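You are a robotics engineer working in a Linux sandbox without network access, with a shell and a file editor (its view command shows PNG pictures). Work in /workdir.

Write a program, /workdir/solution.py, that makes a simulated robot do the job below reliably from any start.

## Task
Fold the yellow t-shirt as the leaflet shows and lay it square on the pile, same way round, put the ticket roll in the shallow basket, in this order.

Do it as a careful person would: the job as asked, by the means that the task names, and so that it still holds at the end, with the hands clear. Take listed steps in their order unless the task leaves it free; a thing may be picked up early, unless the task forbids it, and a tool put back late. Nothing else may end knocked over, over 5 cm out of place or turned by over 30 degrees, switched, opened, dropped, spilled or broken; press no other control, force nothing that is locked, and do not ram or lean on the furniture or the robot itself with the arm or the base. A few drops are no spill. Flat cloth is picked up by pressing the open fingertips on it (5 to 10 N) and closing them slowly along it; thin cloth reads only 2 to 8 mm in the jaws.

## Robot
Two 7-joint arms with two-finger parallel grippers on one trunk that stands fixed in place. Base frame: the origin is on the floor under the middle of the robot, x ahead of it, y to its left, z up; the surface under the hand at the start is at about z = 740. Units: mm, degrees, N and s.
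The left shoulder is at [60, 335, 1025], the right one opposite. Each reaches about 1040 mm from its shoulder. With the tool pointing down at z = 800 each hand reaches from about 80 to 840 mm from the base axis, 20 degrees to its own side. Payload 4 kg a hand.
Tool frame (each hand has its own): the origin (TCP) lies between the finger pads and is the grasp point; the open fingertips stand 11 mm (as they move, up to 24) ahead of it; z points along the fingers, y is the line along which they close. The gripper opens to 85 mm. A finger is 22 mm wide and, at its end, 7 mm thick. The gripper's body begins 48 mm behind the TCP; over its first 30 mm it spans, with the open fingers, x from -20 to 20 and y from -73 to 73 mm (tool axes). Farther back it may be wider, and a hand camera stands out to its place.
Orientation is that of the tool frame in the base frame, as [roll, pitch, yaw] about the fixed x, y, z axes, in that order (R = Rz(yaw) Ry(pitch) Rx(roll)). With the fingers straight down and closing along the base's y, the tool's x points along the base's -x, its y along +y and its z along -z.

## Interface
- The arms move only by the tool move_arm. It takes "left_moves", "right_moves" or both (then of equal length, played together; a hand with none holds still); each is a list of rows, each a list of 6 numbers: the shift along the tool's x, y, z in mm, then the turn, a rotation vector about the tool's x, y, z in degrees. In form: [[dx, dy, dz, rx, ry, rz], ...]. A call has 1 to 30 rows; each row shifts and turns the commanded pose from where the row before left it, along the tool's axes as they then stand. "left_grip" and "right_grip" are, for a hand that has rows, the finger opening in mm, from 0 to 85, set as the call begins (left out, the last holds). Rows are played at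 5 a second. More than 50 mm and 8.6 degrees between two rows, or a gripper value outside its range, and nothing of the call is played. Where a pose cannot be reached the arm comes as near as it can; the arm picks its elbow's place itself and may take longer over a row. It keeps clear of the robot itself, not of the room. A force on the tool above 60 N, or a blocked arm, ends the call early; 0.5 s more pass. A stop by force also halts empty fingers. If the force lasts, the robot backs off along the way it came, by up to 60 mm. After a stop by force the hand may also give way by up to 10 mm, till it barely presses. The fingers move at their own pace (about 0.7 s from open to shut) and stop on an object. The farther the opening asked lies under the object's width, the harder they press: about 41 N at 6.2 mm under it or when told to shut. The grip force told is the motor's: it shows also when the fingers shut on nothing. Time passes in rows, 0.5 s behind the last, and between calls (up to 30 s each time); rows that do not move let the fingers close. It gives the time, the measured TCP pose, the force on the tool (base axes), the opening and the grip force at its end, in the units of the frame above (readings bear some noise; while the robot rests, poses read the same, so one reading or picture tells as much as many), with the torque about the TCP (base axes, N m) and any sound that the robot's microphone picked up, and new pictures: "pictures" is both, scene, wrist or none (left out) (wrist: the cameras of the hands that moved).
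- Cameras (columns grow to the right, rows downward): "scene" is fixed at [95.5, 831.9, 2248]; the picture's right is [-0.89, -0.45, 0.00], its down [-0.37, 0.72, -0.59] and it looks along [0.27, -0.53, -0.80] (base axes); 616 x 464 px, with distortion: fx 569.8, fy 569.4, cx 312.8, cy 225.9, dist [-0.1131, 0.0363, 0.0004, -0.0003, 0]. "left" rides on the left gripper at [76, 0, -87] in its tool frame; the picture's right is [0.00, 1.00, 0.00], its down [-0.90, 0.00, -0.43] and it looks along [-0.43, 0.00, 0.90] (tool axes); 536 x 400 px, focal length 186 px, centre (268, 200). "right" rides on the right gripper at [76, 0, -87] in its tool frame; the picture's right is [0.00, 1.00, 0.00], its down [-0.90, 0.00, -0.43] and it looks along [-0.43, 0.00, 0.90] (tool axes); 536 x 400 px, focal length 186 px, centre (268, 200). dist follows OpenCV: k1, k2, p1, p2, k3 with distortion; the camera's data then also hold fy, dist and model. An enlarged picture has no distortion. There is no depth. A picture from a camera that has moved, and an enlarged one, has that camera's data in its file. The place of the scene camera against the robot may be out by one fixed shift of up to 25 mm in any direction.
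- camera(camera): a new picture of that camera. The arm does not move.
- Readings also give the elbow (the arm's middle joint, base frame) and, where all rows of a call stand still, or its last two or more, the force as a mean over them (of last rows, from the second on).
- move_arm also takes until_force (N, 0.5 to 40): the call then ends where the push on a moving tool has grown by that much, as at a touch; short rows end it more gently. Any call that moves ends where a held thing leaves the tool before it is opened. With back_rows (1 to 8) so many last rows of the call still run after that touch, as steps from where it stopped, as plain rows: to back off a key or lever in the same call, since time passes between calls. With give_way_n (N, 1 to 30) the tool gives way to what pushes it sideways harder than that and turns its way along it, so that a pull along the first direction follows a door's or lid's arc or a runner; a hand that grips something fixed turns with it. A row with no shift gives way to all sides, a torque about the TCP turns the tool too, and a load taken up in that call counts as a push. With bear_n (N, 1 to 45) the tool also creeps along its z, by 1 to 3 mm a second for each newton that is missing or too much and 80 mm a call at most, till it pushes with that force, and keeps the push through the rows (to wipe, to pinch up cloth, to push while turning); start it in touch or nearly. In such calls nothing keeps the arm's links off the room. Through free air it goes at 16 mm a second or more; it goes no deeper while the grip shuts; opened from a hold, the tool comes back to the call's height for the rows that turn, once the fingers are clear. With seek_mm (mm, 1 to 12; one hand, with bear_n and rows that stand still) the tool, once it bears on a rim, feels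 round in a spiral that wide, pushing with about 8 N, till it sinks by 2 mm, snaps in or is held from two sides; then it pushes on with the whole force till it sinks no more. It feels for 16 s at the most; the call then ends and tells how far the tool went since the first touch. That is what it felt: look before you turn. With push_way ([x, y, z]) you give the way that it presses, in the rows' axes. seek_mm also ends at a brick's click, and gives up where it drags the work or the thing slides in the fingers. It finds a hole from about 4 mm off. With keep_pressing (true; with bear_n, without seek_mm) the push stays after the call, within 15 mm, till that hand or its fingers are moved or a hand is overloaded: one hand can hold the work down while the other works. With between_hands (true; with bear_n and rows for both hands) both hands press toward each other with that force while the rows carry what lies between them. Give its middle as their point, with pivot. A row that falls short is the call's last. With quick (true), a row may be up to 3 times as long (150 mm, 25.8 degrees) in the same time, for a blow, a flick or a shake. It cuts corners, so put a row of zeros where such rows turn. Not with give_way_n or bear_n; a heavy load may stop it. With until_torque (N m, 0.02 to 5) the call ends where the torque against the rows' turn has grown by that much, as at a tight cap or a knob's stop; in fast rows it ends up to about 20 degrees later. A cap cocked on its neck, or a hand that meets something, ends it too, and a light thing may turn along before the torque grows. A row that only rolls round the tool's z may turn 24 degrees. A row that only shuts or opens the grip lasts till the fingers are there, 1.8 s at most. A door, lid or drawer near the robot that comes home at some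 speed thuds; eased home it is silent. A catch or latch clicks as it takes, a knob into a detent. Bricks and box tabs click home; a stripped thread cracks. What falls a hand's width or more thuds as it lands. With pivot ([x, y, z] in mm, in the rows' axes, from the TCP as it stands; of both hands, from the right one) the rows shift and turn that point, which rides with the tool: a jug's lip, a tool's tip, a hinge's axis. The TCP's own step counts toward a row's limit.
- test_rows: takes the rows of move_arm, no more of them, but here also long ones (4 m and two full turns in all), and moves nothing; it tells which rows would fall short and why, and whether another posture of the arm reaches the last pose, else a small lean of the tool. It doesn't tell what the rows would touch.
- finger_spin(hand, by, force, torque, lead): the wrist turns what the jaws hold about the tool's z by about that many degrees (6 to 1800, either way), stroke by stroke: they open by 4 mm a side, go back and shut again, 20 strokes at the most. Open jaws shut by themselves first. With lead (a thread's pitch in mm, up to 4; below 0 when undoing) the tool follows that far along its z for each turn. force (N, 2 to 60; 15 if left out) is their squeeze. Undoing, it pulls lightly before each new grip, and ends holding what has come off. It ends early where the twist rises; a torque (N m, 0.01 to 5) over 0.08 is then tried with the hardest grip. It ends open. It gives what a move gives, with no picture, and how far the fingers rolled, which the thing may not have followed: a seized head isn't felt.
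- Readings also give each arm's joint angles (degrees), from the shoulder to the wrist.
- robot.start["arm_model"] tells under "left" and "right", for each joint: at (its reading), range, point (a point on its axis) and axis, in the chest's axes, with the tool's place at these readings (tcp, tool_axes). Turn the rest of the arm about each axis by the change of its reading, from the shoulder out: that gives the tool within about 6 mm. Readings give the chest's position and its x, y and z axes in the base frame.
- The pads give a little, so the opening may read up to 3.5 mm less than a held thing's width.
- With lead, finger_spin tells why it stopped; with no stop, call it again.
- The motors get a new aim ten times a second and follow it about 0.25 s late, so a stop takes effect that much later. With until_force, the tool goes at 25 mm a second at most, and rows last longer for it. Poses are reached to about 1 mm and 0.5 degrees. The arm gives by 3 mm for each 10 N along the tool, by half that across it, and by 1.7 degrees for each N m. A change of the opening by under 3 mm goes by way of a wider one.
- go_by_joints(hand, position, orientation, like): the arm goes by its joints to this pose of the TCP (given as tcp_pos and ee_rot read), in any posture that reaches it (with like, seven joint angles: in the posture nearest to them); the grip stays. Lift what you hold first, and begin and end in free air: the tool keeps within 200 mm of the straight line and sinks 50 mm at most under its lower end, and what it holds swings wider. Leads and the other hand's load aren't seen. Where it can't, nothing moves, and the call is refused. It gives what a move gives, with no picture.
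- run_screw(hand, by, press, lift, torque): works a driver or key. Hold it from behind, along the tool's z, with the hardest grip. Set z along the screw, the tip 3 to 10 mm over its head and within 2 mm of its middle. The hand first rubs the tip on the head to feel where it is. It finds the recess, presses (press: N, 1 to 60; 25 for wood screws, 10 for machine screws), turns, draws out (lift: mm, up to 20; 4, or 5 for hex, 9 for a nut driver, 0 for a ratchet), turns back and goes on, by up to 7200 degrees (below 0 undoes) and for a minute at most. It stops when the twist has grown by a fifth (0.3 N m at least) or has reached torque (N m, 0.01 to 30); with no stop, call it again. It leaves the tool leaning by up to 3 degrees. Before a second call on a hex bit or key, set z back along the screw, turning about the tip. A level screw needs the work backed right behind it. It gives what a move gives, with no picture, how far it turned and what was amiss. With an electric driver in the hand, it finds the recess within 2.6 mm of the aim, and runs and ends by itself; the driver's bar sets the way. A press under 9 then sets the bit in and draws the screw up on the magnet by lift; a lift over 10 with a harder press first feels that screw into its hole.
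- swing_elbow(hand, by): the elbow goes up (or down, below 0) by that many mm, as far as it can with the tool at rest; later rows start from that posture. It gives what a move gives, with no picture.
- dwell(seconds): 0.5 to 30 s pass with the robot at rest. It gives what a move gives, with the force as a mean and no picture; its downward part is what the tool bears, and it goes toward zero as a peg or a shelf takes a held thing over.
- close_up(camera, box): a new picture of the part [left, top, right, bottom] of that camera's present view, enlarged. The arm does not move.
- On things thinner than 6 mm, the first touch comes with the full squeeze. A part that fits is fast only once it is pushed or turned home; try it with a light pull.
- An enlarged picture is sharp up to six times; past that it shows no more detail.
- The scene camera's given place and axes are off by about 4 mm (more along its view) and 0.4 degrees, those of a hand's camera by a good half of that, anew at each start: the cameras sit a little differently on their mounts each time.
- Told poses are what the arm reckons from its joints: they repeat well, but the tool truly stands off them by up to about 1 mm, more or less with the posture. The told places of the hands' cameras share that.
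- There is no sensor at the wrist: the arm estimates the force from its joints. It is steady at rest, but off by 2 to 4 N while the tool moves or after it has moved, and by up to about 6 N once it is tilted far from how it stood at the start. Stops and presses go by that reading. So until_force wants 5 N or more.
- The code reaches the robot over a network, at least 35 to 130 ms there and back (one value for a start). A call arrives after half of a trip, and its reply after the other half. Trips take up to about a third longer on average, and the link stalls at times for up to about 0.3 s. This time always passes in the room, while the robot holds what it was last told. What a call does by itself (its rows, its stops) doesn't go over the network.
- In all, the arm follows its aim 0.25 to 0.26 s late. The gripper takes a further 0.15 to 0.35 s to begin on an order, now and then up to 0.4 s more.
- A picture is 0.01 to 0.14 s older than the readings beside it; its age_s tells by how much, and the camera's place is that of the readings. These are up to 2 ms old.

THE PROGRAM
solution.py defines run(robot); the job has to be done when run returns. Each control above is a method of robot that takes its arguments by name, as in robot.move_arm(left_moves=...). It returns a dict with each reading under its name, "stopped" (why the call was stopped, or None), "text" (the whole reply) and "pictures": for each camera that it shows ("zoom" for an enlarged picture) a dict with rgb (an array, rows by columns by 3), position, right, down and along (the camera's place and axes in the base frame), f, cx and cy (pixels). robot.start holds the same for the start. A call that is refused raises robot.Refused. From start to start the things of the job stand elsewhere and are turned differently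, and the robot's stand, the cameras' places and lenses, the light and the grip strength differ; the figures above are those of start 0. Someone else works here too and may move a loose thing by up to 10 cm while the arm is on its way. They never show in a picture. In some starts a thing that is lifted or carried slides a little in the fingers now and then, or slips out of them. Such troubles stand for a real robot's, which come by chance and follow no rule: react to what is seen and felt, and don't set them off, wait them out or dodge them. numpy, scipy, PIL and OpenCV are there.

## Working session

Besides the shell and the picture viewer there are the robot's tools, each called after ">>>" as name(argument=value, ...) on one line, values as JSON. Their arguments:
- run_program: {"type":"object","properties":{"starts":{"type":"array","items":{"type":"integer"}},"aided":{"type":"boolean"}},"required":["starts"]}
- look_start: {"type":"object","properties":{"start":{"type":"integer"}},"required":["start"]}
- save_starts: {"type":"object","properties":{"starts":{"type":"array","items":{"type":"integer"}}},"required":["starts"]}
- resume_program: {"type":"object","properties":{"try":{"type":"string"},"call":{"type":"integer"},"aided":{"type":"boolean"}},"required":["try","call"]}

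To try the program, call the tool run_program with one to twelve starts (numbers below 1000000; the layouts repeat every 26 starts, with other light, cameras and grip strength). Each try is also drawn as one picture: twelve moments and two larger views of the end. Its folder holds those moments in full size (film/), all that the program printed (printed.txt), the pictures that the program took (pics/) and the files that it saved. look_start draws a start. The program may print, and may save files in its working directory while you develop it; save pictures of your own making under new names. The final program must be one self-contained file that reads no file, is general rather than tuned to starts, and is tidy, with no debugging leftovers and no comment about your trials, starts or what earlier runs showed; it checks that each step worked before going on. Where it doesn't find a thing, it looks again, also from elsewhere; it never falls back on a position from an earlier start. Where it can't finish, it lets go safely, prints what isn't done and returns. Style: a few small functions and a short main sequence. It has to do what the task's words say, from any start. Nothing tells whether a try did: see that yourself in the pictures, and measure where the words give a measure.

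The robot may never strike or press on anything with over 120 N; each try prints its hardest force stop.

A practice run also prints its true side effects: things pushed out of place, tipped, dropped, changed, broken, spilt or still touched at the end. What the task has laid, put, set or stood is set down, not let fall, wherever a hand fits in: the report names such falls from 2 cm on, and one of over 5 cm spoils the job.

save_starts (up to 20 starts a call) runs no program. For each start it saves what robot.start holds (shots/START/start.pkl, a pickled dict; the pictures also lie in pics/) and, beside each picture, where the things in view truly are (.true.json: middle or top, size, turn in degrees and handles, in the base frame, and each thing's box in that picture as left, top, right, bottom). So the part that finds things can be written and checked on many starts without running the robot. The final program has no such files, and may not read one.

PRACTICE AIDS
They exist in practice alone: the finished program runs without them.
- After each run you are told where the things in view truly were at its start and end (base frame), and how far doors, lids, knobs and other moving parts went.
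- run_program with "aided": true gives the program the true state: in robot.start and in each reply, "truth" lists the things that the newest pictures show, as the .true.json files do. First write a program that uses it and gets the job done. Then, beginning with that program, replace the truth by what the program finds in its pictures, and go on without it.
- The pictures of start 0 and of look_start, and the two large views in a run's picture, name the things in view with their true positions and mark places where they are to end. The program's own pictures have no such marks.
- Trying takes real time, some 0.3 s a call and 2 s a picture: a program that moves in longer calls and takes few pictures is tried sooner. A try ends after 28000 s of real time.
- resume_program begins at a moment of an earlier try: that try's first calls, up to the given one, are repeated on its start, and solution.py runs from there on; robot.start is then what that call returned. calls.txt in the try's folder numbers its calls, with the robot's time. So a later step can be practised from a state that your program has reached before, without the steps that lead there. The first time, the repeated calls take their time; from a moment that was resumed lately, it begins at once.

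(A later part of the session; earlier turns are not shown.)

```bash
cd /workdir; cat src/10_head.py src/20_arms.py src/30_plan.py
```

```text
"""Fold the yellow t-shirt as the leaflet shows, lay it on the pile, then put the ticket roll in the basket.

Lengths are in mm and angles in degrees. Pictures are redrawn as plans of the table, seen from above.
"""
from contextlib import suppress
from itertools import combinations, permutations, product
from types import SimpleNamespace

import cv2
import numpy as np
from scipy.ndimage import maximum_filter1d, uniform_filter1d
from scipy.spatial.distance import cdist
from scipy.spatial.transform import Rotation

TABLE = 740.0
HANDS = ("left", "right")
SIDE = {"left": 1, "right": -1}
OTHER = {"left": "right", "right": "left"}


class Trouble(Exception):
    """The job cannot go on."""


class Mishap(Trouble):
    """A step went wrong; the shirt has to be spread out again."""


class NotOnTable(Mishap):
    """The shirt is not to be seen where it is spread out."""


class OutOfReach(Mishap):
    def __init__(self, hand):
        super().__init__(f"a place is out of the {hand} hand's reach")
        self.hand = hand


def unit(vector):
    return np.asarray(vector, float) / max(np.linalg.norm(vector), 1e-9)


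def heading(angle):
    return np.array([np.cos(np.radians(angle)), np.sin(np.radians(angle))])


def angle_of(vector):
    return np.degrees(np.arctan2(vector[1], vector[0]))


def wrap(angle, period=360):
    return (angle + period / 2) % period - period / 2


def to_table(frame, points):
    """Table coordinates of points given as (along, across) in a frame (x, y, angle)."""
    return frame[:2] + np.asarray(points, float) @ [heading(frame[2]), heading(frame[2] + 90)]


def to_frame(frame, points):
    return (np.asarray(points, float) - frame[:2]) @ np.transpose([heading(frame[2]), heading(frame[2] + 90)])


# ---------------------------------------------------------------- the arms
# A pose is (x, y, z, yaw, lean x, lean y): the shut fingertips, with z counted from the table,
# the way the camera side faces, and how far the fingers lean from straight down toward x and y.

SHOULDER = {hand: np.array([60, 335 * SIDE[hand], 1025 - TABLE]) for hand in HANDS}
UPPER_ARM, FOREARM, WRIST_TO_TIP, TCP_TO_TIP = 421, 314, 334, 24
EASY_POSTURE = [0, 20, 0, 85, 0, 75, 0]
UP = np.array([0, 0, 1, 0, 0, 0])
LEANS = np.array([(x, y) for x in range(-81, 82, 3) for y in range(-81, 82, 3) if x * x + y * y < 82 ** 2], float)
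GIRTH = np.array([22, 50, 55, 48, 48, 48, 30, 38, 45, 45, 45, 52, 50, 50, 50])

HAND_SHAPE = np.array([(x * thick, y * wide, -back) for x in (-1, 1) for y in (-1, 0, 1) for back, thick, wide in
                       [(0, 11, 25), (20, 11, 30), (40, 14, 38), (55, 20, 54), (90, 20, 70), (105, 38, 45)]]
                      + [(x, y, -100) for x in (60, 96) for y in (-25, 25)])
OVER_TABLE = np.where(HAND_SHAPE[:, 2] < -30, 12, -50)


def rotation(poses):
    poses = np.asarray(poses, float)
    zero = 0 * poses[..., 3]
    lean = Rotation.from_rotvec(np.stack([poses[..., 5], -poses[..., 4], zero], -1), degrees=True)
    return lean * Rotation.from_euler("xyz", np.stack([zero + 180, zero, poses[..., 3]], -1), degrees=True)


def arm_shape(hand, poses):
    """For each pose, how the arm strains to reach it with its elbow up (inf if it cannot), and points along the arm (see GIRTH)."""
    axes = rotation(poses).as_matrix()
    tip, side, along, shoulder = poses[:, :3], axes[..., 0], axes[..., 2], SHOULDER[hand]
    wrist = tip - WRIST_TO_TIP * along
    span = np.linalg.norm(wrist - shoulder, axis=1, keepdims=True)
    out = (wrist - shoulder) / span
    up = ([0, 0, 1] - out * out[:, 2:]) / np.sqrt(1.0001 - out[:, 2:] ** 2)
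    ahead = (span ** 2 + UPPER_ARM ** 2 - FOREARM ** 2) / (2 * span)
    elbow = shoulder + ahead * out + np.sqrt(np.maximum(UPPER_ARM ** 2 - ahead ** 2, 0)) * up
    forearm = (wrist - elbow) / FOREARM
    bend = np.sum(forearm * along, 1)
    twist = np.sum(forearm * side, 1) / np.sqrt(1.0001 - np.minimum(bend ** 2, 1))
    reached = ((span[:, 0] > 305) & (span[:, 0] < 729) & (bend > -0.28) & (twist > -0.85) & (out[:, 2] < 0.93)
               & (wrist[:, 0] > np.clip(185 - 0.4 * SIDE[hand] * wrist[:, 1], 185, 260))
               & (abs(poses[:, 3] - angle_of(out.T)) < 165) & (abs(poses[:, 3]) <= 150))
    points = ([tip - back * along for back in (15, 70, 130, 200, 270, WRIST_TO_TIP)]
              + [tip - 115 * along + 75 * side, tip - 185 * along + 55 * side]
              + [wrist + part * (elbow - wrist) for part in (0.25, 0.5, 0.75, 1)]
              + [elbow + part * (shoulder - elbow) for part in (0.2, 0.4, 0.6)])
    strain = 2 * np.maximum(span[:, 0] - 705, 0) + 2 * np.maximum(np.hypot(*poses[:, 4:].T) - 66, 0)
    return np.where(reached, strain, np.inf), np.stack(points, 1)


def too_low(poses, relief):
    """By how much the hand would have to rise from each pose to clear the things on the table."""
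    points = poses[:, None, :3] + HAND_SHAPE @ rotation(poses).inv().as_matrix()
    return np.maximum(np.maximum(sample(relief, points[..., :2]), OVER_TABLE) - points[..., 2], 0).max(1)


def options(hand, tip, yaws, lean=(0, 0), swivel=0, level=False, relief=None):
    """Reachable poses at a point, the nearest to one of the yaws and to the lean first, with their cost and arm points.

    Level poses keep both fingertips at one height, as a pinch needs.
    """
    rows = []
    for yaw, turn in product(yaws, range(-swivel, swivel + 1, 15)):
        leans = np.outer(range(-54, 55, 3), heading(yaw + turn)) if level else LEANS
        rows += [(yaw + turn, *each, max(0.8 * abs(turn), 2 * abs(turn) - 36) + 0.05 * abs(yaw)) for each in leans.tolist()]
    poses = np.c_[np.tile(tip, (len(rows), 1)), np.array(rows)[:, :3]]
    cost = np.array(rows)[:, 3] + np.linalg.norm(poses[:, 4:] - lean, axis=1)
    if relief is not None:
        cost += 40 * too_low(poses, relief)
    strain, points = arm_shape(hand, poses)
    cost += strain
    order = np.argsort(cost, kind="stable")[:np.isfinite(cost).sum()]
    if not len(order):
        raise OutOfReach(hand)
    order = order[np.unique(np.geomspace(1, len(order), 130).astype(int)) - 1]
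    return poses[order], cost[order], points[order]


def choose(choices):
    """One pose for each hand out of its options: the best that keep the arms clear of each other."""
    if len(choices) == 1:
        return {hand: poses[0] for hand, (poses, _, _) in choices.items()}
    (poses_l, cost_l, points_l), (poses_r, cost_r, points_r) = choices["left"], choices["right"]
    gaps = cdist(points_l.reshape(-1, 3), points_r.reshape(-1, 3)).reshape(len(poses_l), len(GIRTH), len(poses_r), -1)
    gap = (gaps - GIRTH - GIRTH[:, None, None]).min((1, 3))
    left, right = np.unravel_index(np.argmin(cost_l[:, None] + cost_r + 3 * np.maximum(35 - gap, 0)), gap.shape)
    if gap[left, right] < -8:
        raise Mishap("the arms would meet")
    return {"left": poses_l[left], "right": poses_r[right]}


def shifted(poses, x=0, y=0, z=0):
    return {hand: pose + [x, y, z, 0, 0, 0] for hand, pose in poses.items()}


def raised(poses, by):
    """The poses higher up and a little nearer to the middle of the arms' reach."""
    return {hand: pose + by * np.array([np.clip((420 - pose[0]) / 800, -0.2, 0.2), 0, 1, 0, 0, 0]) for hand, pose in poses.items()}


class Arms:
    """Moves the hands through poses and takes pictures with their cameras."""

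    def __init__(self, robot):
        self.robot, self.reply = robot, robot.start
        self.pose = {hand: self.measured(hand) for hand in HANDS}
        self.relief = np.full(GRID.shape[:2], -50.0)
        self.opening = {hand: self.width(hand) for hand in HANDS}

    def measured(self, hand):
        turn = Rotation.from_euler("xyz", self.reply[hand + "_ee_rot"], degrees=True)
        along = turn.apply([0, 0, 1])
        tip = np.array(self.reply[hand + "_tcp_pos"]) + TCP_TO_TIP * along - [0, 0, TABLE]
        pose = np.array([*tip, 0, *unit(along[:2]) * np.degrees(np.arccos(np.clip(-along[2], -1, 1)))])
        yaw = -angle_of((rotation(pose).inv() * turn).apply([1, 0, 0]))
        wound = angle_of(tip - SHOULDER[hand]) - SIDE[hand] * self.reply[hand + "_joint angles"][6]
        pose[3] = wound + wrap(yaw - wound)
        return pose

    def width(self, hand):
        return self.reply[hand + "_grip_width"]

    def push(self, hand):
        return self.reply[hand + "_ft_force"][2]

    def steps(self, stops, length):
        """Short steps in straight lines from where the hands are through the stops."""
        steps = [{hand: self.pose[hand] for hand in stops[0]}]
        for stop in stops:
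            changes = np.array([stop[hand] - steps[-1][hand] for hand in stop]).reshape(-1, 2, 3)
            count = int(np.max(np.linalg.norm(changes, axis=2) / [length, 7.4])) + 1
            lines = [np.linspace(steps[-1][hand], stop[hand], count + 1)[1:] for hand in stop]
            steps += [dict(zip(stop, poses)) for poses in zip(*lines)]
        return steps[1:]

    def rows(self, hand, steps):
        poses = np.array([self.pose[hand]] + [step[hand] for step in steps])
        turns = rotation(poses)
        shifts = np.diff(poses[:, :3] - turns.apply([0, 0, TCP_TO_TIP]), axis=0)
        return np.c_[turns[:-1].inv().apply(shifts), (turns[:-1].inv() * turns[1:]).as_rotvec(degrees=True)].tolist()

    def move(self, *stops, step=45, opening=None, tries=3, **settings):
        """Go through the stops, each {hand: pose}, rising over things in the way. False if the hands did not get there."""
        hands = list(stops[0])
        DEV.lifted = max(too_low(pose[None], self.relief)[0] for each in self.steps(stops, step) for pose in each.values())  # DEV
        steps = self.steps([{hand: pose + UP * too_low(pose[None], self.relief) for hand, pose in each.items()}
                            for each in self.steps(stops, step)], 46)
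        if opening is not None:
            self.opening.update(dict.fromkeys(hands, opening))
            settings.update({hand + "_grip": float(opening) for hand in hands})
        self.reply = self.robot.move_arm(**{hand + "_moves": self.rows(hand, steps[:30]) for hand in hands}, **settings)
        reached = {hand: self.measured(hand) for hand in hands}
        short = [max(abs(reached[hand] - each[hand]).max() for hand in hands) for each in steps[:30]]
        astray = self.reply["stopped"] or short[-1] > 12 or "out of reach" in self.reply["text"]
        self.pose.update(reached if astray else steps[:30][-1])
        if self.reply["stopped"]:
            return False
        if short[-1] > 20:
            return tries > 1 and self.move(*steps[np.argmin(short) + 1:] or steps[-1:], tries=tries - 1, **settings)
        return len(steps) <= 30 or self.move(*steps[30:], tries=tries, **settings)

    def stand(self, poses):
        """Bring empty hands to poses high over the table, and unwind an arm that has got twisted."""
        self.move(poses, opening=85)
        for hand, pose in poses.items():
            joints = np.array(self.reply[hand + "_joint angles"])
            if (abs(joints[[0, 2, 4]]).max() > 115 or joints[5] < 0) and self.pose[hand][2] > 200:
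                log("!! unwind", hand, joints)  # DEV
                turn = rotation(pose)
                with suppress(self.robot.Refused):
                    self.reply = self.robot.go_by_joints(
                        hand=hand, position=(pose[:3] + [0, 0, TABLE] - turn.apply([0, 0, TCP_TO_TIP])).tolist(),
                        orientation=turn.as_euler("xyz", degrees=True).tolist(), like=EASY_POSTURE)
                self.pose[hand] = self.measured(hand)

    def grip(self, hands, width, rows=2):
        """Set the opening; a tilted hand rises as it opens, so that its lower finger does not dig in."""
        rise = {hand: 0.1 + max(width - self.width(hand), 0) / 2 * abs(rotation(self.pose[hand]).as_matrix()[2, 1]) for hand in hands}
        creep = [{hand: self.pose[hand] + UP * rise[hand] * (i + 1) / rows for hand in hands} for i in range(rows)]
        return self.move(*creep, opening=width)

    def picture(self, hand, region=None):
        """A picture from a hand's camera, enlarged to the given points of the table if there are any."""
        if region is None:
            return self.robot.camera(camera=hand)["pictures"][hand]
        first = self.robot.start["pictures"][hand]
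        began = Rotation.from_euler("xyz", self.robot.start[hand + "_ee_rot"], degrees=True)
        turn = rotation(self.pose[hand])
        in_tool = turn.inv().apply(np.c_[region, np.zeros(len(region))] - self.pose[hand][:3]) + [0, 0, TCP_TO_TIP]
        rays = began.apply(in_tool) + self.robot.start[hand + "_tcp_pos"] - first["position"]
        pixels = rays @ np.transpose([first["right"], first["down"]]) / np.maximum(rays @ first["along"], 1)[:, None]
        pixels = np.clip(pixels * first["f"] + [first["cx"], first["cy"]], 0, [first["rgb"].shape[1], 228])
        box = [int(value) for value in (*pixels.min(0), *pixels.max(0))]
        return self.robot.close_up(camera=hand, box=box)["pictures"]["zoom"]


# ---------------------------------------------------------------- plans of the table

CELL = 2.0
ORIGIN = np.array([150.0, -1000.0])
GRID = ORIGIN + CELL * np.stack(np.meshgrid(np.arange(450), np.arange(1000)), -1)
FINGERS_IN_VIEW = 0.13


def project(picture, points, lowest):
    """Pixel columns and rows of points; -1 for those behind the camera or too low in the picture."""
    axes = np.transpose([picture["right"], picture["down"], picture["along"]])
    x, y, depth = np.moveaxis((points - picture["position"]) @ axes, -1, 0)
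    seen = (depth > 1) & (y < lowest * depth)
    scale = picture["f"] / np.maximum(depth, 1)
    return np.where(seen, [x * scale + picture["cx"] - 0.5, y * scale + picture["cy"] - 0.5], -1).astype(np.float32)


def plan(picture, height, lowest=FINGERS_IN_VIEW):
    """The picture redrawn on the level plane at this height over the table, sorted by colour."""
    points = np.dstack([GRID, np.full(GRID.shape[:2], TABLE + height)])
    smooth = cv2.GaussianBlur(np.ascontiguousarray(picture["rgb"]), (0, 0), 0.7)
    columns, rows = project(picture, points, lowest)
    seen = (columns >= 0) & (columns <= smooth.shape[1] - 1) & (rows >= 0) & (rows <= smooth.shape[0] - 1)
    rgb = cv2.remap(smooth, columns, rows, cv2.INTER_LINEAR) * seen[..., None]
    grey = rgb.min(2) > 0.6 * rgb.max(2)
    white = np.percentile(rgb[grey][::7], 75, axis=0) if grey.sum() > 500 else np.full(3, 180)
    red, green, blue = np.moveaxis(rgb * (180 / white).astype(np.float32), -1, 0)
    return SimpleNamespace(
        rgb=rgb, seen=seen, grey=grey,
        yellow=(blue < 0.66 * green - 2) & (green > 0.6 * red) & (red > 0.9 * green),
        blue=(blue > 1.45 * red + 4) & (blue > 1.2 * green),
        pink=(red > 1.27 * green + 5) & (blue > 0.97 * green) & (green > 0.2 * red))


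def cells(points):
    return np.round((np.asarray(points) - ORIGIN) / CELL).astype(np.int32)


def sample(image, points):
    index = np.clip(cells(points), 0, np.array(image.shape[1::-1]) - 1)
    return image[index[..., 1], index[..., 0]]


def draw(polygon):
    return cv2.fillPoly(np.zeros(GRID.shape[:2], np.uint8), [cells(polygon)], 1) > 0


def distance_to(mask):
    return CELL * np.minimum(cv2.distanceTransform((~mask).astype(np.uint8), cv2.DIST_L2, 5), 1e4)


def outside_of(mask):
    """The distance to a mask's rim, negative within it."""
    return distance_to(mask) - distance_to(~mask)


def grow(mask, by):
    return distance_to(mask) <= by if by >= 0 else distance_to(~mask) > -by


def area(mask):
    return np.count_nonzero(mask) * CELL ** 2


def blobs(mask, least):
    """The patches of a mask with their holes filled, largest first."""
    contours, _ = cv2.findContours(mask.astype(np.uint8), cv2.RETR_EXTERNAL, cv2.CHAIN_APPROX_SIMPLE)
    large = [c for c in contours if cv2.contourArea(c) * CELL ** 2 >= least]
    return [draw(ORIGIN + CELL * c[:, 0]) for c in sorted(large, key=cv2.contourArea, reverse=True)]


def box_round(mask):
    """The smallest rectangle round a mask: its frame, along the longer side, and its size."""
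    centre, size, angle = cv2.minAreaRect(GRID[mask].astype(np.float32))
    return SimpleNamespace(frame=np.array([*centre, wrap(angle + 90 * (size[0] < size[1]), 180)]),
                           size=np.array([max(size), min(size)]) + CELL / 2)


def corners_of(box, margin=0):
    return to_table(box.frame, (box.size / 2 + margin) * [[1, 1], [1, -1], [-1, -1], [-1, 1]])


# ---------------------------------------------------------------- the things on the table

BASKET_SIZE, BASKET_HEIGHT, BASKET_FLOOR = np.array([236, 206]), 60, 4
PILE_SIZE, PILE_HEIGHT = np.array([220, 182]), 42
ROLL_WIDTH, ROLL_HEIGHT = 52, 30
LEAFLET_WIDTH, LEAFLET_HEIGHT, LEAFLET_SLOPE = 430, 275, 1.38
ICON_HEIGHT, ICON_PITCH, ICON_TO_FOOT = 68, 133, 44


def find_basket(picture):
    view = plan(picture, BASKET_HEIGHT)
    for blob in blobs(grow(grow(view.blue | view.yellow, 4), -4), 30000):
        if area(blob & view.blue) > 12000:
            box = box_round(grow(grow(blob & view.blue, -2), 2))
            if np.all(abs(box.size - BASKET_SIZE - 15) < 35) and area(blob) > 0.8 * box.size.prod():
                return SimpleNamespace(frame=box.frame, size=BASKET_SIZE + 4)
    return None


def find_pile(picture):
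    """The pile, with its frame pointing from the collar to the fold, as the lollipop's stick does."""
    view = plan(picture, PILE_HEIGHT - 6)
    for blob in blobs(grow(grow(view.yellow, 4), -4), 28000):
        box = box_round(blob)
        if np.all(abs(box.size - PILE_SIZE - 6) < 22) and area(blob & view.pink) > 200:
            printed = grow(blob, -8) & ~view.yellow
            stick = GRID[printed] - GRID[blob & view.pink].mean(0)
            stick = stick[np.linalg.norm(stick, axis=1) > 42].sum(0)
            box.frame[2] += 180 * (stick @ heading(box.frame[2]) <= 0)
            return box
    return None


def find_roll(picture):
    view = plan(picture, ROLL_HEIGHT - 4)
    for blob in blobs(view.pink, 1100):
        box = box_round(blob)
        if 36 < box.size[1] < 64 and box.size[0] < 90 and area(blob & view.pink) > 0.5 * box.size.prod():
            around = grow(blob, 16) & ~grow(blob, 6)
            if view.seen[around].all() and np.mean((view.grey | view.blue)[around]) > 0.5:
                return box
    return None


def find_leaflet(picture):
    """The frame of the leaflet's foot, pointing into the leaflet, from its lower row of drawings."""
    marks = [GRID[blob].mean(0) for blob in blobs(plan(picture, ICON_HEIGHT).yellow, 1200) if area(blob) < 9000]
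    for right, middle, left in combinations(sorted(marks, key=lambda mark: mark[1]), 3):
        if abs(np.linalg.norm(left - right) - 2 * ICON_PITCH) < 20 and np.linalg.norm(left + right - 2 * middle) < 30:
            angle = angle_of(left - right) - 90
            return np.array([*((left + middle + right) / 3 - ICON_TO_FOOT * heading(angle)), angle])
    return None


def find_edge(picture, y):
    """The x of the table's front edge: where the darker floor gives way to the table top."""
    view = plan(picture, 0)
    rows = abs(GRID[:, 0, 1] - y) < 100
    light = np.log(np.median(view.rgb[rows, :, 0], axis=0) + 1.0)
    seen = view.seen[rows].all(0)
    step = (light[4:] - light[:-4]) * (seen[4:] & seen[:-4] & (GRID[0, 4:, 0] < 520))
    edges = np.flatnonzero(step > 0.18)
    return GRID[0, edges[-1], 0] + 2 * CELL if len(edges) else None


def find_lobes(cloth):
    """The ends that stick out of a heap, largest first: the middle of each and the way it points."""
    core = grow(grow(cloth, -45), 45)
    centre = GRID[cloth].mean(0)
    middles = [GRID[lobe].mean(0) for lobe in blobs(cloth & ~grow(core, 5), 150)]
    return [(middle, angle_of(middle - centre)) for middle in middles] + [(centre, 0.0)]
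```

```bash
cd /workdir; cat src/40_shirt.py src/50_site.py
```

```text
# ---------------------------------------------------------------- the shirt's shape
# Points of the shirt are (along, across), from the middle of the collar toward the hem.

LENGTH, HALF_BODY = 430, 156
HALF_OUTLINE = np.array([(18, 0), (14, 32), (0, 55), (39, 135), (96, 230), (184, 192), (178, 157), (LENGTH, HALF_BODY)])
MIDDLE = np.array([210.0, 0.0])
HEM_AMISS = 7.0


def dotted(corners):
    return np.vstack([np.linspace(a, b, int(np.linalg.norm(np.subtract(b, a)) // 12) + 1, endpoint=False)
                      for a, b in zip(corners, corners[1:])])


OUTLINE = dotted(np.vstack([HALF_OUTLINE, HALF_OUTLINE[::-1] * [1, -1]]))
WITHIN = np.array(list(product(range(60, 400, 40), range(-120, 121, 40))))


def rim_of(cloth):
    """Points 4 mm apart round the cloth, anticlockwise."""
    contour = cv2.findContours(cloth.astype(np.uint8), cv2.RETR_EXTERNAL, cv2.CHAIN_APPROX_NONE)[0][0]
    corners = ORIGIN + CELL * cv2.approxPolyDP(contour, 0.9, True)[::-1, 0]
    run = np.r_[0, np.cumsum(np.linalg.norm(np.roll(corners, -1, 0) - corners, axis=1))]
    return np.transpose([np.interp(np.arange(0, run[-1], 4), run[:-1], axis, period=run[-1]) for axis in corners.T])


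def square_in(cloth, facing):
    """The rectangle that folded cloth fills, pointing about this way, and how far the rim strays out of it and into it."""
    rim = rim_of(cloth)
    chords = (np.roll(rim, 10, 0) - rim) @ [1, 1j]
    frame = np.r_[0, 0, facing + wrap(np.angle(np.sum(chords ** 4), deg=True) / 4 - facing, 90)]
    low, high = np.percentile(to_frame(frame, GRID[cloth]), [5, 95], axis=0)
    frame[:2], size = to_table(frame, (low + high) / 2), (high - low) / 0.9
    strays = (abs(to_frame(frame, rim)) - size / 2).max(1)
    return SimpleNamespace(frame=frame, size=size, cloth=cloth, bulge=strays.max(), dent=-strays.min())


def straightness(points):
    """The direction of a run of points and how far they stray from a straight line."""
    direction = angle_of(points[-4:].mean(0) - points[:4].mean(0))
    return direction, to_frame(np.r_[0, 0, direction], points)[:, 1].std()


def stitching(picture, rim):
    """How clearly a thin dark line runs just inside each point of the rim, from 0 to 1."""
    inward = heading(angle_of((np.roll(rim, -3, 0) - np.roll(rim, 3, 0)).T) + 90).T
    points = np.insert(rim + np.arange(4, 25)[:, None, None] * inward, 2, TABLE + 4, axis=2)
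    light = cv2.remap(picture["rgb"][..., :2].sum(2, dtype=np.float32), *project(picture, points, FINGERS_IN_VIEW), cv2.INTER_LINEAR)
    light = uniform_filter1d(np.log(light + 1), 11, mode="wrap")
    return np.clip((np.minimum(light[:-10], light[10:]) - light[5:-5]).max(0) / 0.07, 0, 1)


def end_of(points, way, inset=16):
    """Where to pinch the end of the cloth that sticks out farthest this way, and the way that end points."""
    end = points[np.argmax(points @ heading(way))]
    outward = unit(end - points[np.linalg.norm(points - end, axis=1) < 30].mean(0))
    return end - inset * outward, angle_of(outward)


def corner_of(points, way, side, insets):
    """A point near one corner of the cloth's edge that points this way: so far in from that edge and from the side."""
    points = points[points @ heading(way) > np.max(points @ heading(way)) - 100]
    corner = points[np.argmax(points @ heading(way + 45 * side))]
    return to_table(np.r_[corner, way], np.multiply(insets, [-1, -side]))


def find_hem(cloth, pictures):
    """The way the hem points, if the rim shows it: a straight stitched edge across the whole width of the body."""
    rim, points = rim_of(cloth), GRID[::2, ::2][cloth[::2, ::2]]
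    stitched = np.max([stitching(picture, rim) for picture in pictures], 0)
    least, hem = HEM_AMISS, None
    for first in range(0, len(rim), 2):
        run = np.arange(first, first + 54) % len(rim)
        direction, stray = straightness(rim[run])
        along, across = to_frame(np.r_[rim[run].mean(0), direction - 90], points).T
        width = np.ptp(across[along > -130]) + 2 * CELL
        filled = 4 * area(along > -130) / (130 * width)
        amiss = (stray + 12 * (1 - np.percentile(stitched[run], 35)) + max(abs(width - 309) - 20, 0) / 4
                 + max(along.max() - 10, 0) / 2 + 70 * max(0.94 - filled, 0))
        if amiss < least:
            least, hem = amiss, wrap(direction - 90)
    DEV.amiss = least  # DEV
    return hem


def lettered(view, cloth):
    """Whether the green lettering of the shirt's front shows."""
    red, green, _ = view.rgb[grow(cloth, -20) & view.seen].T + 1.0
    return len(red) > 0 and area(red / green < 0.75 * np.median(red / green)) > 40


def find_body(cloth, frame):
    """The frame of the shirt, lying about in this frame, from its side seams; its width; and whether the seams run evenly."""
    for _ in range(2):
        along, across = to_frame(frame, GRID[cloth]).T
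        collar = np.percentile(along, 98) + 8 - LENGTH
        rows = collar + np.arange(210, 391, 10)
        left, right = np.transpose([np.percentile(across[np.argsort(abs(along - row))[:300]], [100, 0]) for row in rows])
        width = np.median(left - right)
        even = abs(left - right - width) < 10
        slope, offset = np.polyfit(rows, (left + right) / 2, 1, w=even + 0.01)
        frame = np.r_[to_table(frame, (collar, offset + slope * collar)), frame[2] + angle_of((1, slope))]
    return SimpleNamespace(frame=frame, width=width, flat=abs(width - 310) < 24 and even.mean() > 0.7)


def lies_open(seen, body):
    """Whether the cloth fills the shirt's outline, the sleeves apart, and keeps within it."""
    outline, trunk = (draw(to_table(body.frame, points)) for points in (OUTLINE, OUTLINE.clip([0, -HALF_BODY], [LENGTH, HALF_BODY])))
    bare, spare = trunk & seen.known & (seen.outside > 22), seen.cloth & seen.known & ~grow(outline, 10)
    log("## open", area(bare), area(spare), body)  # DEV
    return body.flat and area(bare) < 2000 and area(spare) < 4000
# ---------------------------------------------------------------- looking round

VIEW_HEIGHT = 350


def hover(hand, place, height=VIEW_HEIGHT, ahead=0):
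    """The pose from which a hand's camera looks down on a place."""
    return choose({hand: options(hand, [place[0] - 65, place[1], height], [0], (ahead, 0))})


def search(arms, hand, find, name, near):
    """Look for a thing from over a place, then from elsewhere until it shows."""
    for x, y, ahead in [(0, 0, 6), (60, 0, 25), (0, 220, 10), (0, -220, 10), (60, 220, 30), (60, -220, 30), (0, 400 * SIDE[hand], 10)]:
        arms.stand(hover(hand, np.add(near, [x, y]), ahead=ahead))
        if (found := find(arms.picture(hand))) is not None:
            return found
    raise Trouble(f"the {name} was not found")


def locate(arms, hand, find, name, box):
    """Measure a thing from straight above, following it if it is no longer where it was."""
    for _ in range(4):
        place = box.frame[:2]
        arms.stand(hover(hand, place, 290))
        picture = arms.picture(hand, place + [[-170, -170], [-170, 170], [170, 170], [170, -170]])
        found = find(picture)
        box = found or search(arms, hand, find, name, place)
        box.picture = picture
        if found and np.linalg.norm(box.frame[:2] - place) < 40:
            break
    return box


class Site:
    """The table as seen: what stands on it, and the free place where the shirt is spread out."""

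    def __init__(self, arms):
        near = {hand: np.array([470, 335 * SIDE[hand]]) for hand in HANDS}
        arms.stand({**hover("left", near["left"], ahead=6), **hover("right", near["right"], ahead=6)})
        self.basket = search(arms, "left", find_basket, "basket", near["left"])
        self.pile = locate(arms, "right", find_pile, "pile", search(arms, "right", find_pile, "pile", near["right"]))
        middle = (self.basket.frame[:2] + self.pile.frame[:2]) / 2
        hand = "left" if middle[1] > 0 else "right"
        self.edge = search(arms, hand, lambda picture: find_edge(picture, middle[1]), "table's edge", middle - [50, 0])
        self.leaflet = search(arms, hand, find_leaflet, "leaflet", middle + [90, 0])
        self.roll = find_roll(arms.picture(hand))
        self.update()

    def update(self):
        taken = to_frame(self.leaflet, GRID)[..., 0] > 0
        taken |= (self.relief() > 0) | (GRID[..., 1] > self.basket.frame[1]) | (GRID[..., 1] < self.pile.frame[1])
        self.room = outside_of(taken)
        self.spread = min(self.placings(range(-90, 100, 6), range(-24, 25, 4)), key=self.crowding)
        self.centre = to_table(self.spread, MIDDLE)

    def relief(self, without=()):
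        """A plan of the heights that the hands must stay above."""
        depth, across = np.moveaxis(to_frame(self.leaflet, GRID), -1, 0)
        heights = np.where((depth > 0) & (abs(across) < LEAFLET_WIDTH / 2), np.minimum(LEAFLET_SLOPE * depth, LEAFLET_HEIGHT), -50)
        for thing, height in (self.roll, ROLL_HEIGHT), (self.pile, PILE_HEIGHT), (self.basket, BASKET_HEIGHT):
            if thing and not any(thing is other for other in without):
                heights[draw(corners_of(thing, 3))] = height + 8
        return heights

    def placings(self, depths, angles):
        return [np.array([self.edge + depth, y, angle]) for depth in depths for angle in angles
                for y in np.arange(self.pile.frame[1] + 220, self.basket.frame[1] - 220, 10)]

    def crowding(self, frame):
        """How badly the shirt would lie in this frame: against things, over the edge or far to one side."""
        outline = to_table(frame, OUTLINE)
        hem = to_table(frame, [(LENGTH, HALF_BODY), (LENGTH, -HALF_BODY)])
        return (np.sum(np.maximum(22 - sample(self.room, outline), 0) ** 2)
                + 1e5 * np.sum(sample(self.room, to_table(frame, WITHIN)) < 0)
                + 8 * np.sum(np.maximum(35 - sample(self.room, hem), 0) ** 2)
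                + 0.4 * np.sum(np.maximum(self.edge + 15 - outline[:, 0], 0) ** 2)
                + 6 * frame[2] ** 2 + 2 * abs(frame[1]) + max(abs(frame[1]) - 180, 0) ** 2 + frame[0])

    def look(self, arms):
        """The shirt on the table as the cameras of the free hands see it."""
        hands = [hand for hand in HANDS if not holds(arms, hand)]
        ahead = (self.centre[0] - 450) / 9
        arms.stand({hand: hover(hand, (530, self.centre[1] + 170 * SIDE[hand]), 385, ahead)[hand] for hand in hands})
        region = [(x, self.centre[1] + y) for x in (self.edge - 40, self.centre[0] + 280) for y in (-310, 310)]
        return self.read([arms.picture(hand, region) for hand in hands])

    def read(self, pictures):
        views = [plan(picture, 4) for picture in pictures]
        pile = draw(corners_of(self.pile, 16))
        known = (views[0].seen | views[-1].seen) & ~pile & (to_frame(self.leaflet, GRID)[..., 0] < 12)
        cloth = known & np.all([view.yellow | view.pink | ~view.seen for view in views], 0)
        if self.roll:
            cloth &= ~(draw(corners_of(self.roll, 15)) & (views[0].pink | views[-1].pink))
        patches = blobs(grow(grow(grow(cloth, -3), 9), -6), 8000)
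        free = (self.room > 28) & (GRID[..., 0] > self.edge + 8)
        cloth = max(patches, key=lambda patch: area(patch & free), default=~free)
        if area(cloth & free) < 3000:
            raise NotOnTable("the shirt does not lie free on the table")
        DEV.seen = dict(views=views, pictures=pictures)  # DEV
        return SimpleNamespace(cloth=cloth, free=GRID[cloth & free], hem=find_hem(cloth, pictures), outside=outside_of(cloth),
                               known=known & (GRID[..., 0] > self.edge), face_up=any(lettered(view, cloth) for view in views))


# ---------------------------------------------------------------- handling cloth
```

```bash
cd /workdir; cat src/60_spread.py
```

```text
PINCH_WIDTH, PINCH_HEIGHT, PINCH_FORCE, THINNEST = 32, -2.0, 9.0, 1.0
LAYER, GIVE_PER_NEWTON = 2.0, 0.3
UPRIGHT, APART = dict.fromkeys(HANDS, (0, 0)), {hand: (0, -8 * SIDE[hand]) for hand in HANDS}
UNTURNED = dict.fromkeys(HANDS, 0)


def press(arms, poses, width, lowest):
    """Set the open fingertips down at the poses and adjust their height until they press lightly."""
    if not arms.move(raised(poses, 110), shifted(poses, z=66), shifted(poses, z=22), opening=width):
        raise Mishap("the hands were stopped on their way to the cloth")
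    free = {hand: arms.push(hand) for hand in poses}
    arms.move(shifted(poses, z=6), poses)
    for _ in range(5):
        rise = {hand: max(GIVE_PER_NEWTON * (arms.push(hand) - free[hand] - PINCH_FORCE), lowest - arms.pose[hand][2]) for hand in poses}
        if all(-1.2 < change < 2 for change in rise.values()):
            break
        arms.move({hand: arms.pose[hand] + UP * rise[hand] for hand in poses})


def pinch(arms, spots, width=PINCH_WIDTH, layers=2, floor=0, leans=UPRIGHT, either_way=True):
    """Pinch lying cloth at {hand: (point, direction in which the fingers close)}; the camera faces to the right of that."""
    height = floor + PINCH_HEIGHT + LAYER * (layers - 2)
    halves = np.arange(-3, 4) if either_way else np.zeros(1)
    choices = {hand: (pose[None], np.zeros(1), arm_shape(hand, pose[None])[1]) for hand, pose in arms.pose.items()}
    for hand, (point, closing) in spots.items():
        choices[hand] = options(hand, [*point, height], closing - 90 + 180 * halves, leans[hand], 90, level=True, relief=arms.relief)
    poses = {hand: pose + UP * 9 * np.sin(np.radians(np.hypot(*pose[4:]))) for hand, pose in choose(choices).items() if hand in spots}
    press(arms, poses, width, floor + PINCH_HEIGHT - 2)
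    arms.grip(spots, 0)
    if not all(holds(arms, hand) for hand in spots):
        raise Mishap("the fingers did not get hold of the cloth")


def holds(arms, hand):
    return arms.opening[hand] == 0 and arms.width(hand) > THINNEST


def release(arms, hands, away=(0, 0)):
    """Open those of the hands that are at the cloth, stroke its end over by moving away, and draw them back and up."""
    if hands := [hand for hand in hands if arms.opening[hand] == 0 or arms.pose[hand][2] < 70]:
        arms.grip(hands, PINCH_WIDTH + 4)
        aside = shifted({hand: arms.pose[hand] for hand in hands}, *away, z=5)
        back = {hand: pose - np.r_[rotation(pose).apply([0, 0, 26]), 0, 0, 0] for hand, pose in aside.items()}
        arms.move(aside, back, shifted(back, z=30), raised(back, 70))


def carrying(arms, stop, turns=UNTURNED, leans=APART):
    """Poses for a stop {hand: (x, y, z)}, moved as a whole if a hand does not reach it."""
    for _ in range(25):
        try:
            return choose({hand: options(hand, tip, np.clip([arms.pose[hand][3] + turns[hand]], -150, 150), leans[hand], 30)
                           for hand, tip in stop.items()})
        except OutOfReach as error:
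            out = (stop[error.hand] - SHOULDER[error.hand]) * [1, 1, 0]
            stop = {hand: tip + 12 * unit(out) * np.sign(500 - np.linalg.norm(out)) for hand, tip in stop.items()}
    raise Mishap("the cloth cannot be carried there")


def carry(arms, *poses, step=45):
    if not (arms.move(*poses, step=step) and all(holds(arms, hand) for hand in poses[0])):
        raise Mishap("the cloth slipped or the hands were stopped")


def line_of(arms):
    """The line between the hands: its middle, its length and the direction square to it, away from the robot."""
    left, right = arms.pose["left"][:2], arms.pose["right"][:2]
    return (left + right) / 2, np.linalg.norm(left - right), wrap(angle_of(left - right) - 90)


def abreast(middle, height, span, facing):
    return {hand: np.r_[middle + SIDE[hand] * span / 2 * heading(facing + 90), height] for hand in HANDS}


def sweep(arms, frame, path, turns=UNTURNED):
    """Carry cloth along a frame with the hands abreast, through a path of (along, height, span)."""
    carry(arms, *[carrying(arms, abreast(to_table(frame, (along, 0)), height, span, frame[2]), turns) for along, height, span in path])


def stand_aside(arms, site, hand):
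    arms.stand(hover(hand, (500, site.centre[1] + 480 * SIDE[hand])))


def trail(arms, site, hand, outward):
    """Lift the shirt by one end, which now points this way, and lay it out in a line with that end to the right."""
    shape = [(0, y) for y in range(-210, 241, 30)] + list(product((-50, 50), (-130, 0, 130)))

    def crowding(frame):
        points = to_table(frame, shape)
        room = np.minimum(sample(site.room, points), points[:, 0] - site.edge)
        return np.sum(np.maximum(50 - room, 0) ** 2) + frame[2] ** 2 + 3 * np.linalg.norm(frame[:2] - site.centre)
    line, start = min(site.placings(range(120, 300, 15), range(-45, 46, 5)), key=crowding) - [0, 0, 90], arms.pose[hand]
    end = next(end for end in range(200, -1, -5) if sample(site.room, to_table(line, (end, 0))) > 50 or end == 0)
    turns = {hand: wrap(start[3] + line[2] - outward) - start[3]}
    path = [(end - 460, 500), (end - 450, 420), (end - 150, 125), (end - 14, 24), (end, 10)]
    log("## trail", line, end, turns)  # DEV
    carry(arms, *[carrying(arms, {hand: np.r_[start[:2], max(height, start[2])]}) for height in (250, 520)],
          *[carrying(arms, {hand: np.r_[to_table(line, (along, 0)), height]}, turns) for along, height in path])
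    release(arms, [hand], away=10 * heading(line[2]))


def lower(arms, site):
    """Set down whatever cloth the hands still hold, in the free place, and let go of it."""
    for hand in HANDS:
        if holds(arms, hand) and (arms.pose[hand][2] > 70 or arms.pose[hand][0] < site.edge + 60):
            release(arms, [OTHER[hand]])
            stand_aside(arms, site, OTHER[hand])
            with suppress(Mishap):
                trail(arms, site, hand, 90 * SIDE[hand])
    release(arms, HANDS)


# ---------------------------------------------------------------- spreading the shirt out

WIDEST, HEM_SPAN, SHALLOW = 510, 282, 360


def take_from_basket(arms, site):
    """Lift the shirt by an end that sticks out of the heap, unless the basket is empty."""
    stand_aside(arms, site, "right")
    for attempt in range(6):
        site.basket = locate(arms, "left", find_basket, "basket", site.basket)
        site.update()
        heaps = blobs(plan(site.basket.picture, 20).yellow & draw(corners_of(site.basket)), 5000)
        arms.relief = site.relief(without=[site.basket] if heaps else [])
        if not heaps:
            return
        lobes = find_lobes(heaps[0])
        point, outward = lobes[attempt // 2 % len(lobes)]
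        point = to_table(site.basket.frame, np.clip(to_frame(site.basket.frame, point), 38 - BASKET_SIZE / 2, BASKET_SIZE / 2 - 38))
        try:
            pinch(arms, {"left": (point, outward + 90)}, width=45, layers=4, floor=BASKET_FLOOR)
            arms.move(shifted({"left": arms.pose["left"]}, z=BASKET_HEIGHT + 20))
            arms.relief = site.relief()
            return trail(arms, site, "left", outward)
        except Mishap as mishap:
            log("!! MISHAP", mishap)  # DEV
            lower(arms, site)
    raise Trouble("the shirt could not be lifted out of the basket")


def take_off_pile(arms, site):
    """Bring the shirt back to the middle of the table from the top of the pile, by a shoulder."""
    stand_aside(arms, site, "left")
    arms.relief = site.relief(without=[site.pile])
    try:
        pinch(arms, {"right": (to_table(site.pile.frame, (-84, 50)), site.pile.frame[2] + 90)}, width=45, layers=4, floor=PILE_HEIGHT)
        arms.move(shifted({"right": arms.pose["right"]}, z=120))
    finally:
        arms.relief = site.relief()
    lower(arms, site)


def hold_up(arms, ends, frame, along, widest):
    """Pinch ends {hand: (point, way it points)}, lift them to this place in a frame and draw the cloth taut. Gives a slack span."""
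    pinch(arms, {hand: (point, outward + 90) for hand, (point, outward) in ends.items()})
    middle, span, facing = line_of(arms)
    turns = {hand: frame[2] - facing - wrap(outward - facing - 90 * SIDE[hand]) for hand, (_, outward) in ends.items()}
    span = min(span - 8, widest)
    carry(arms, carrying(arms, abreast(0.8 * middle + 0.2 * to_table(frame, (along, 0)), 130, span, facing)))
    sweep(arms, frame, [(along, 430, span)], {**UNTURNED, **turns})
    if span > widest - 12:
        return span
    taut = not arms.move(carrying(arms, abreast(line_of(arms)[0], 430, widest, frame[2])), step=3, until_force=5)
    log("## span", line_of(arms)[1], turns)  # DEV
    if not all(holds(arms, hand) for hand in HANDS):
        raise Mishap("the cloth slipped out of the fingers")
    return line_of(arms)[1] * (0.96 if taut else 1)


def draw_over_edge(arms, site, ends, widest, depth):
    """Let the shirt hang by two ends in front of the table and draw it up over the edge, which smooths it, at most so deep."""
    edge = (site.edge - site.spread[0]) / heading(site.spread[2])[0]
    span, end = hold_up(arms, ends, site.spread, edge + 160, widest), min(edge + depth, LENGTH - 28)
    sweep(arms, site.spread, [(edge - 50, 415, span), (edge - 55, 235, span), (end - 190, 105, span),
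                              (end - 14, 22, min(span, 360)), (end, 6, min(span, 350))])


def longest_way(seen):
    """The direction, to the left, in which the cloth is longest."""
    return max(range(0, 180, 5), key=lambda way: np.ptp(seen.free @ heading(way)))


def hang_out(arms, site, seen):
    """Let the shirt hang from one of its ends, so that it comes undone, and lay it out in a line."""
    point, outward = end_of(seen.free, longest_way(seen))
    stand_aside(arms, site, "right")
    pinch(arms, {"left": (point, outward + 90)})
    trail(arms, site, "left", outward)
    return site.look(arms)


def bare_the_hem(arms, site, seen):
    """Until the hem shows, lay the shirt by its two far ends, then with the left hand at the end that hung lowest."""
    ways = {"left": longest_way(seen), "right": longest_way(seen) + 180}
    note("bare", seen, hem=seen.hem)  # DEV
    for _ in range(3):
        if seen.hem is None:
            draw_over_edge(arms, site, {hand: end_of(seen.free, way) for hand, way in ways.items()}, WIDEST, SHALLOW)
            release(arms, ["left"])
            seen, ways = site.look(arms), {"left": site.spread[2] + 180}
            note("bare", seen, hem=seen.hem)  # DEV
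    release(arms, HANDS)
    return seen


def lay_by_hem(arms, site, seen):
    """Lay the shirt face down, hem away; if the arms would cross for that, lay it by one side, which is a step toward it."""
    face_up = seen.face_up or abs(seen.hem) > 115
    facing = wrap(seen.hem + 180 * face_up)
    if abs(facing) > 115:
        side = -1 if seen.hem > 0 else 1
        ends = [end_of(seen.free, seen.hem + side * turn) for turn in (45, 110)]
        draw_over_edge(arms, site, dict(zip(HANDS[::side], ends)), WIDEST, SHALLOW)
    else:
        corners = [corner_of(seen.free, seen.hem, side, (4, 16)) for side in ((-1, 1) if face_up else (1, -1))]
        draw_over_edge(arms, site, {hand: (point, facing + 90 * SIDE[hand]) for hand, point in zip(HANDS, corners)}, HEM_SPAN, LENGTH)
    release(arms, HANDS, away=8 * heading(site.spread[2]))


def spread_out(arms, site, attempt):
    """Regrasp and lay the shirt until it lies flat and face down, collar toward the robot. Gives what is seen and its body."""
    seen = site.look(arms)
    if attempt and (seen.hem is None or attempt % 3 == 0):
        note("before", seen, hem=seen.hem)  # DEV
        seen = hang_out(arms, site, seen)
    seen = bare_the_hem(arms, site, seen)
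    for _ in range(4):
        if seen.hem is None:
            raise Mishap("the hem does not show")
        lay_by_hem(arms, site, seen)
        seen = site.look(arms)
        body = find_body(seen.cloth, site.spread)
        note("spread", seen, hem=seen.hem, fit=(body.width, body.frame))  # DEV
        if not seen.face_up and abs(wrap(seen.hem or 0)) < 40 and lies_open(seen, body):
            return seen, body
        if seen.hem is None and body.flat:
            seen.hem = body.frame[2]
    raise Mishap("the shirt does not lie flat")
```

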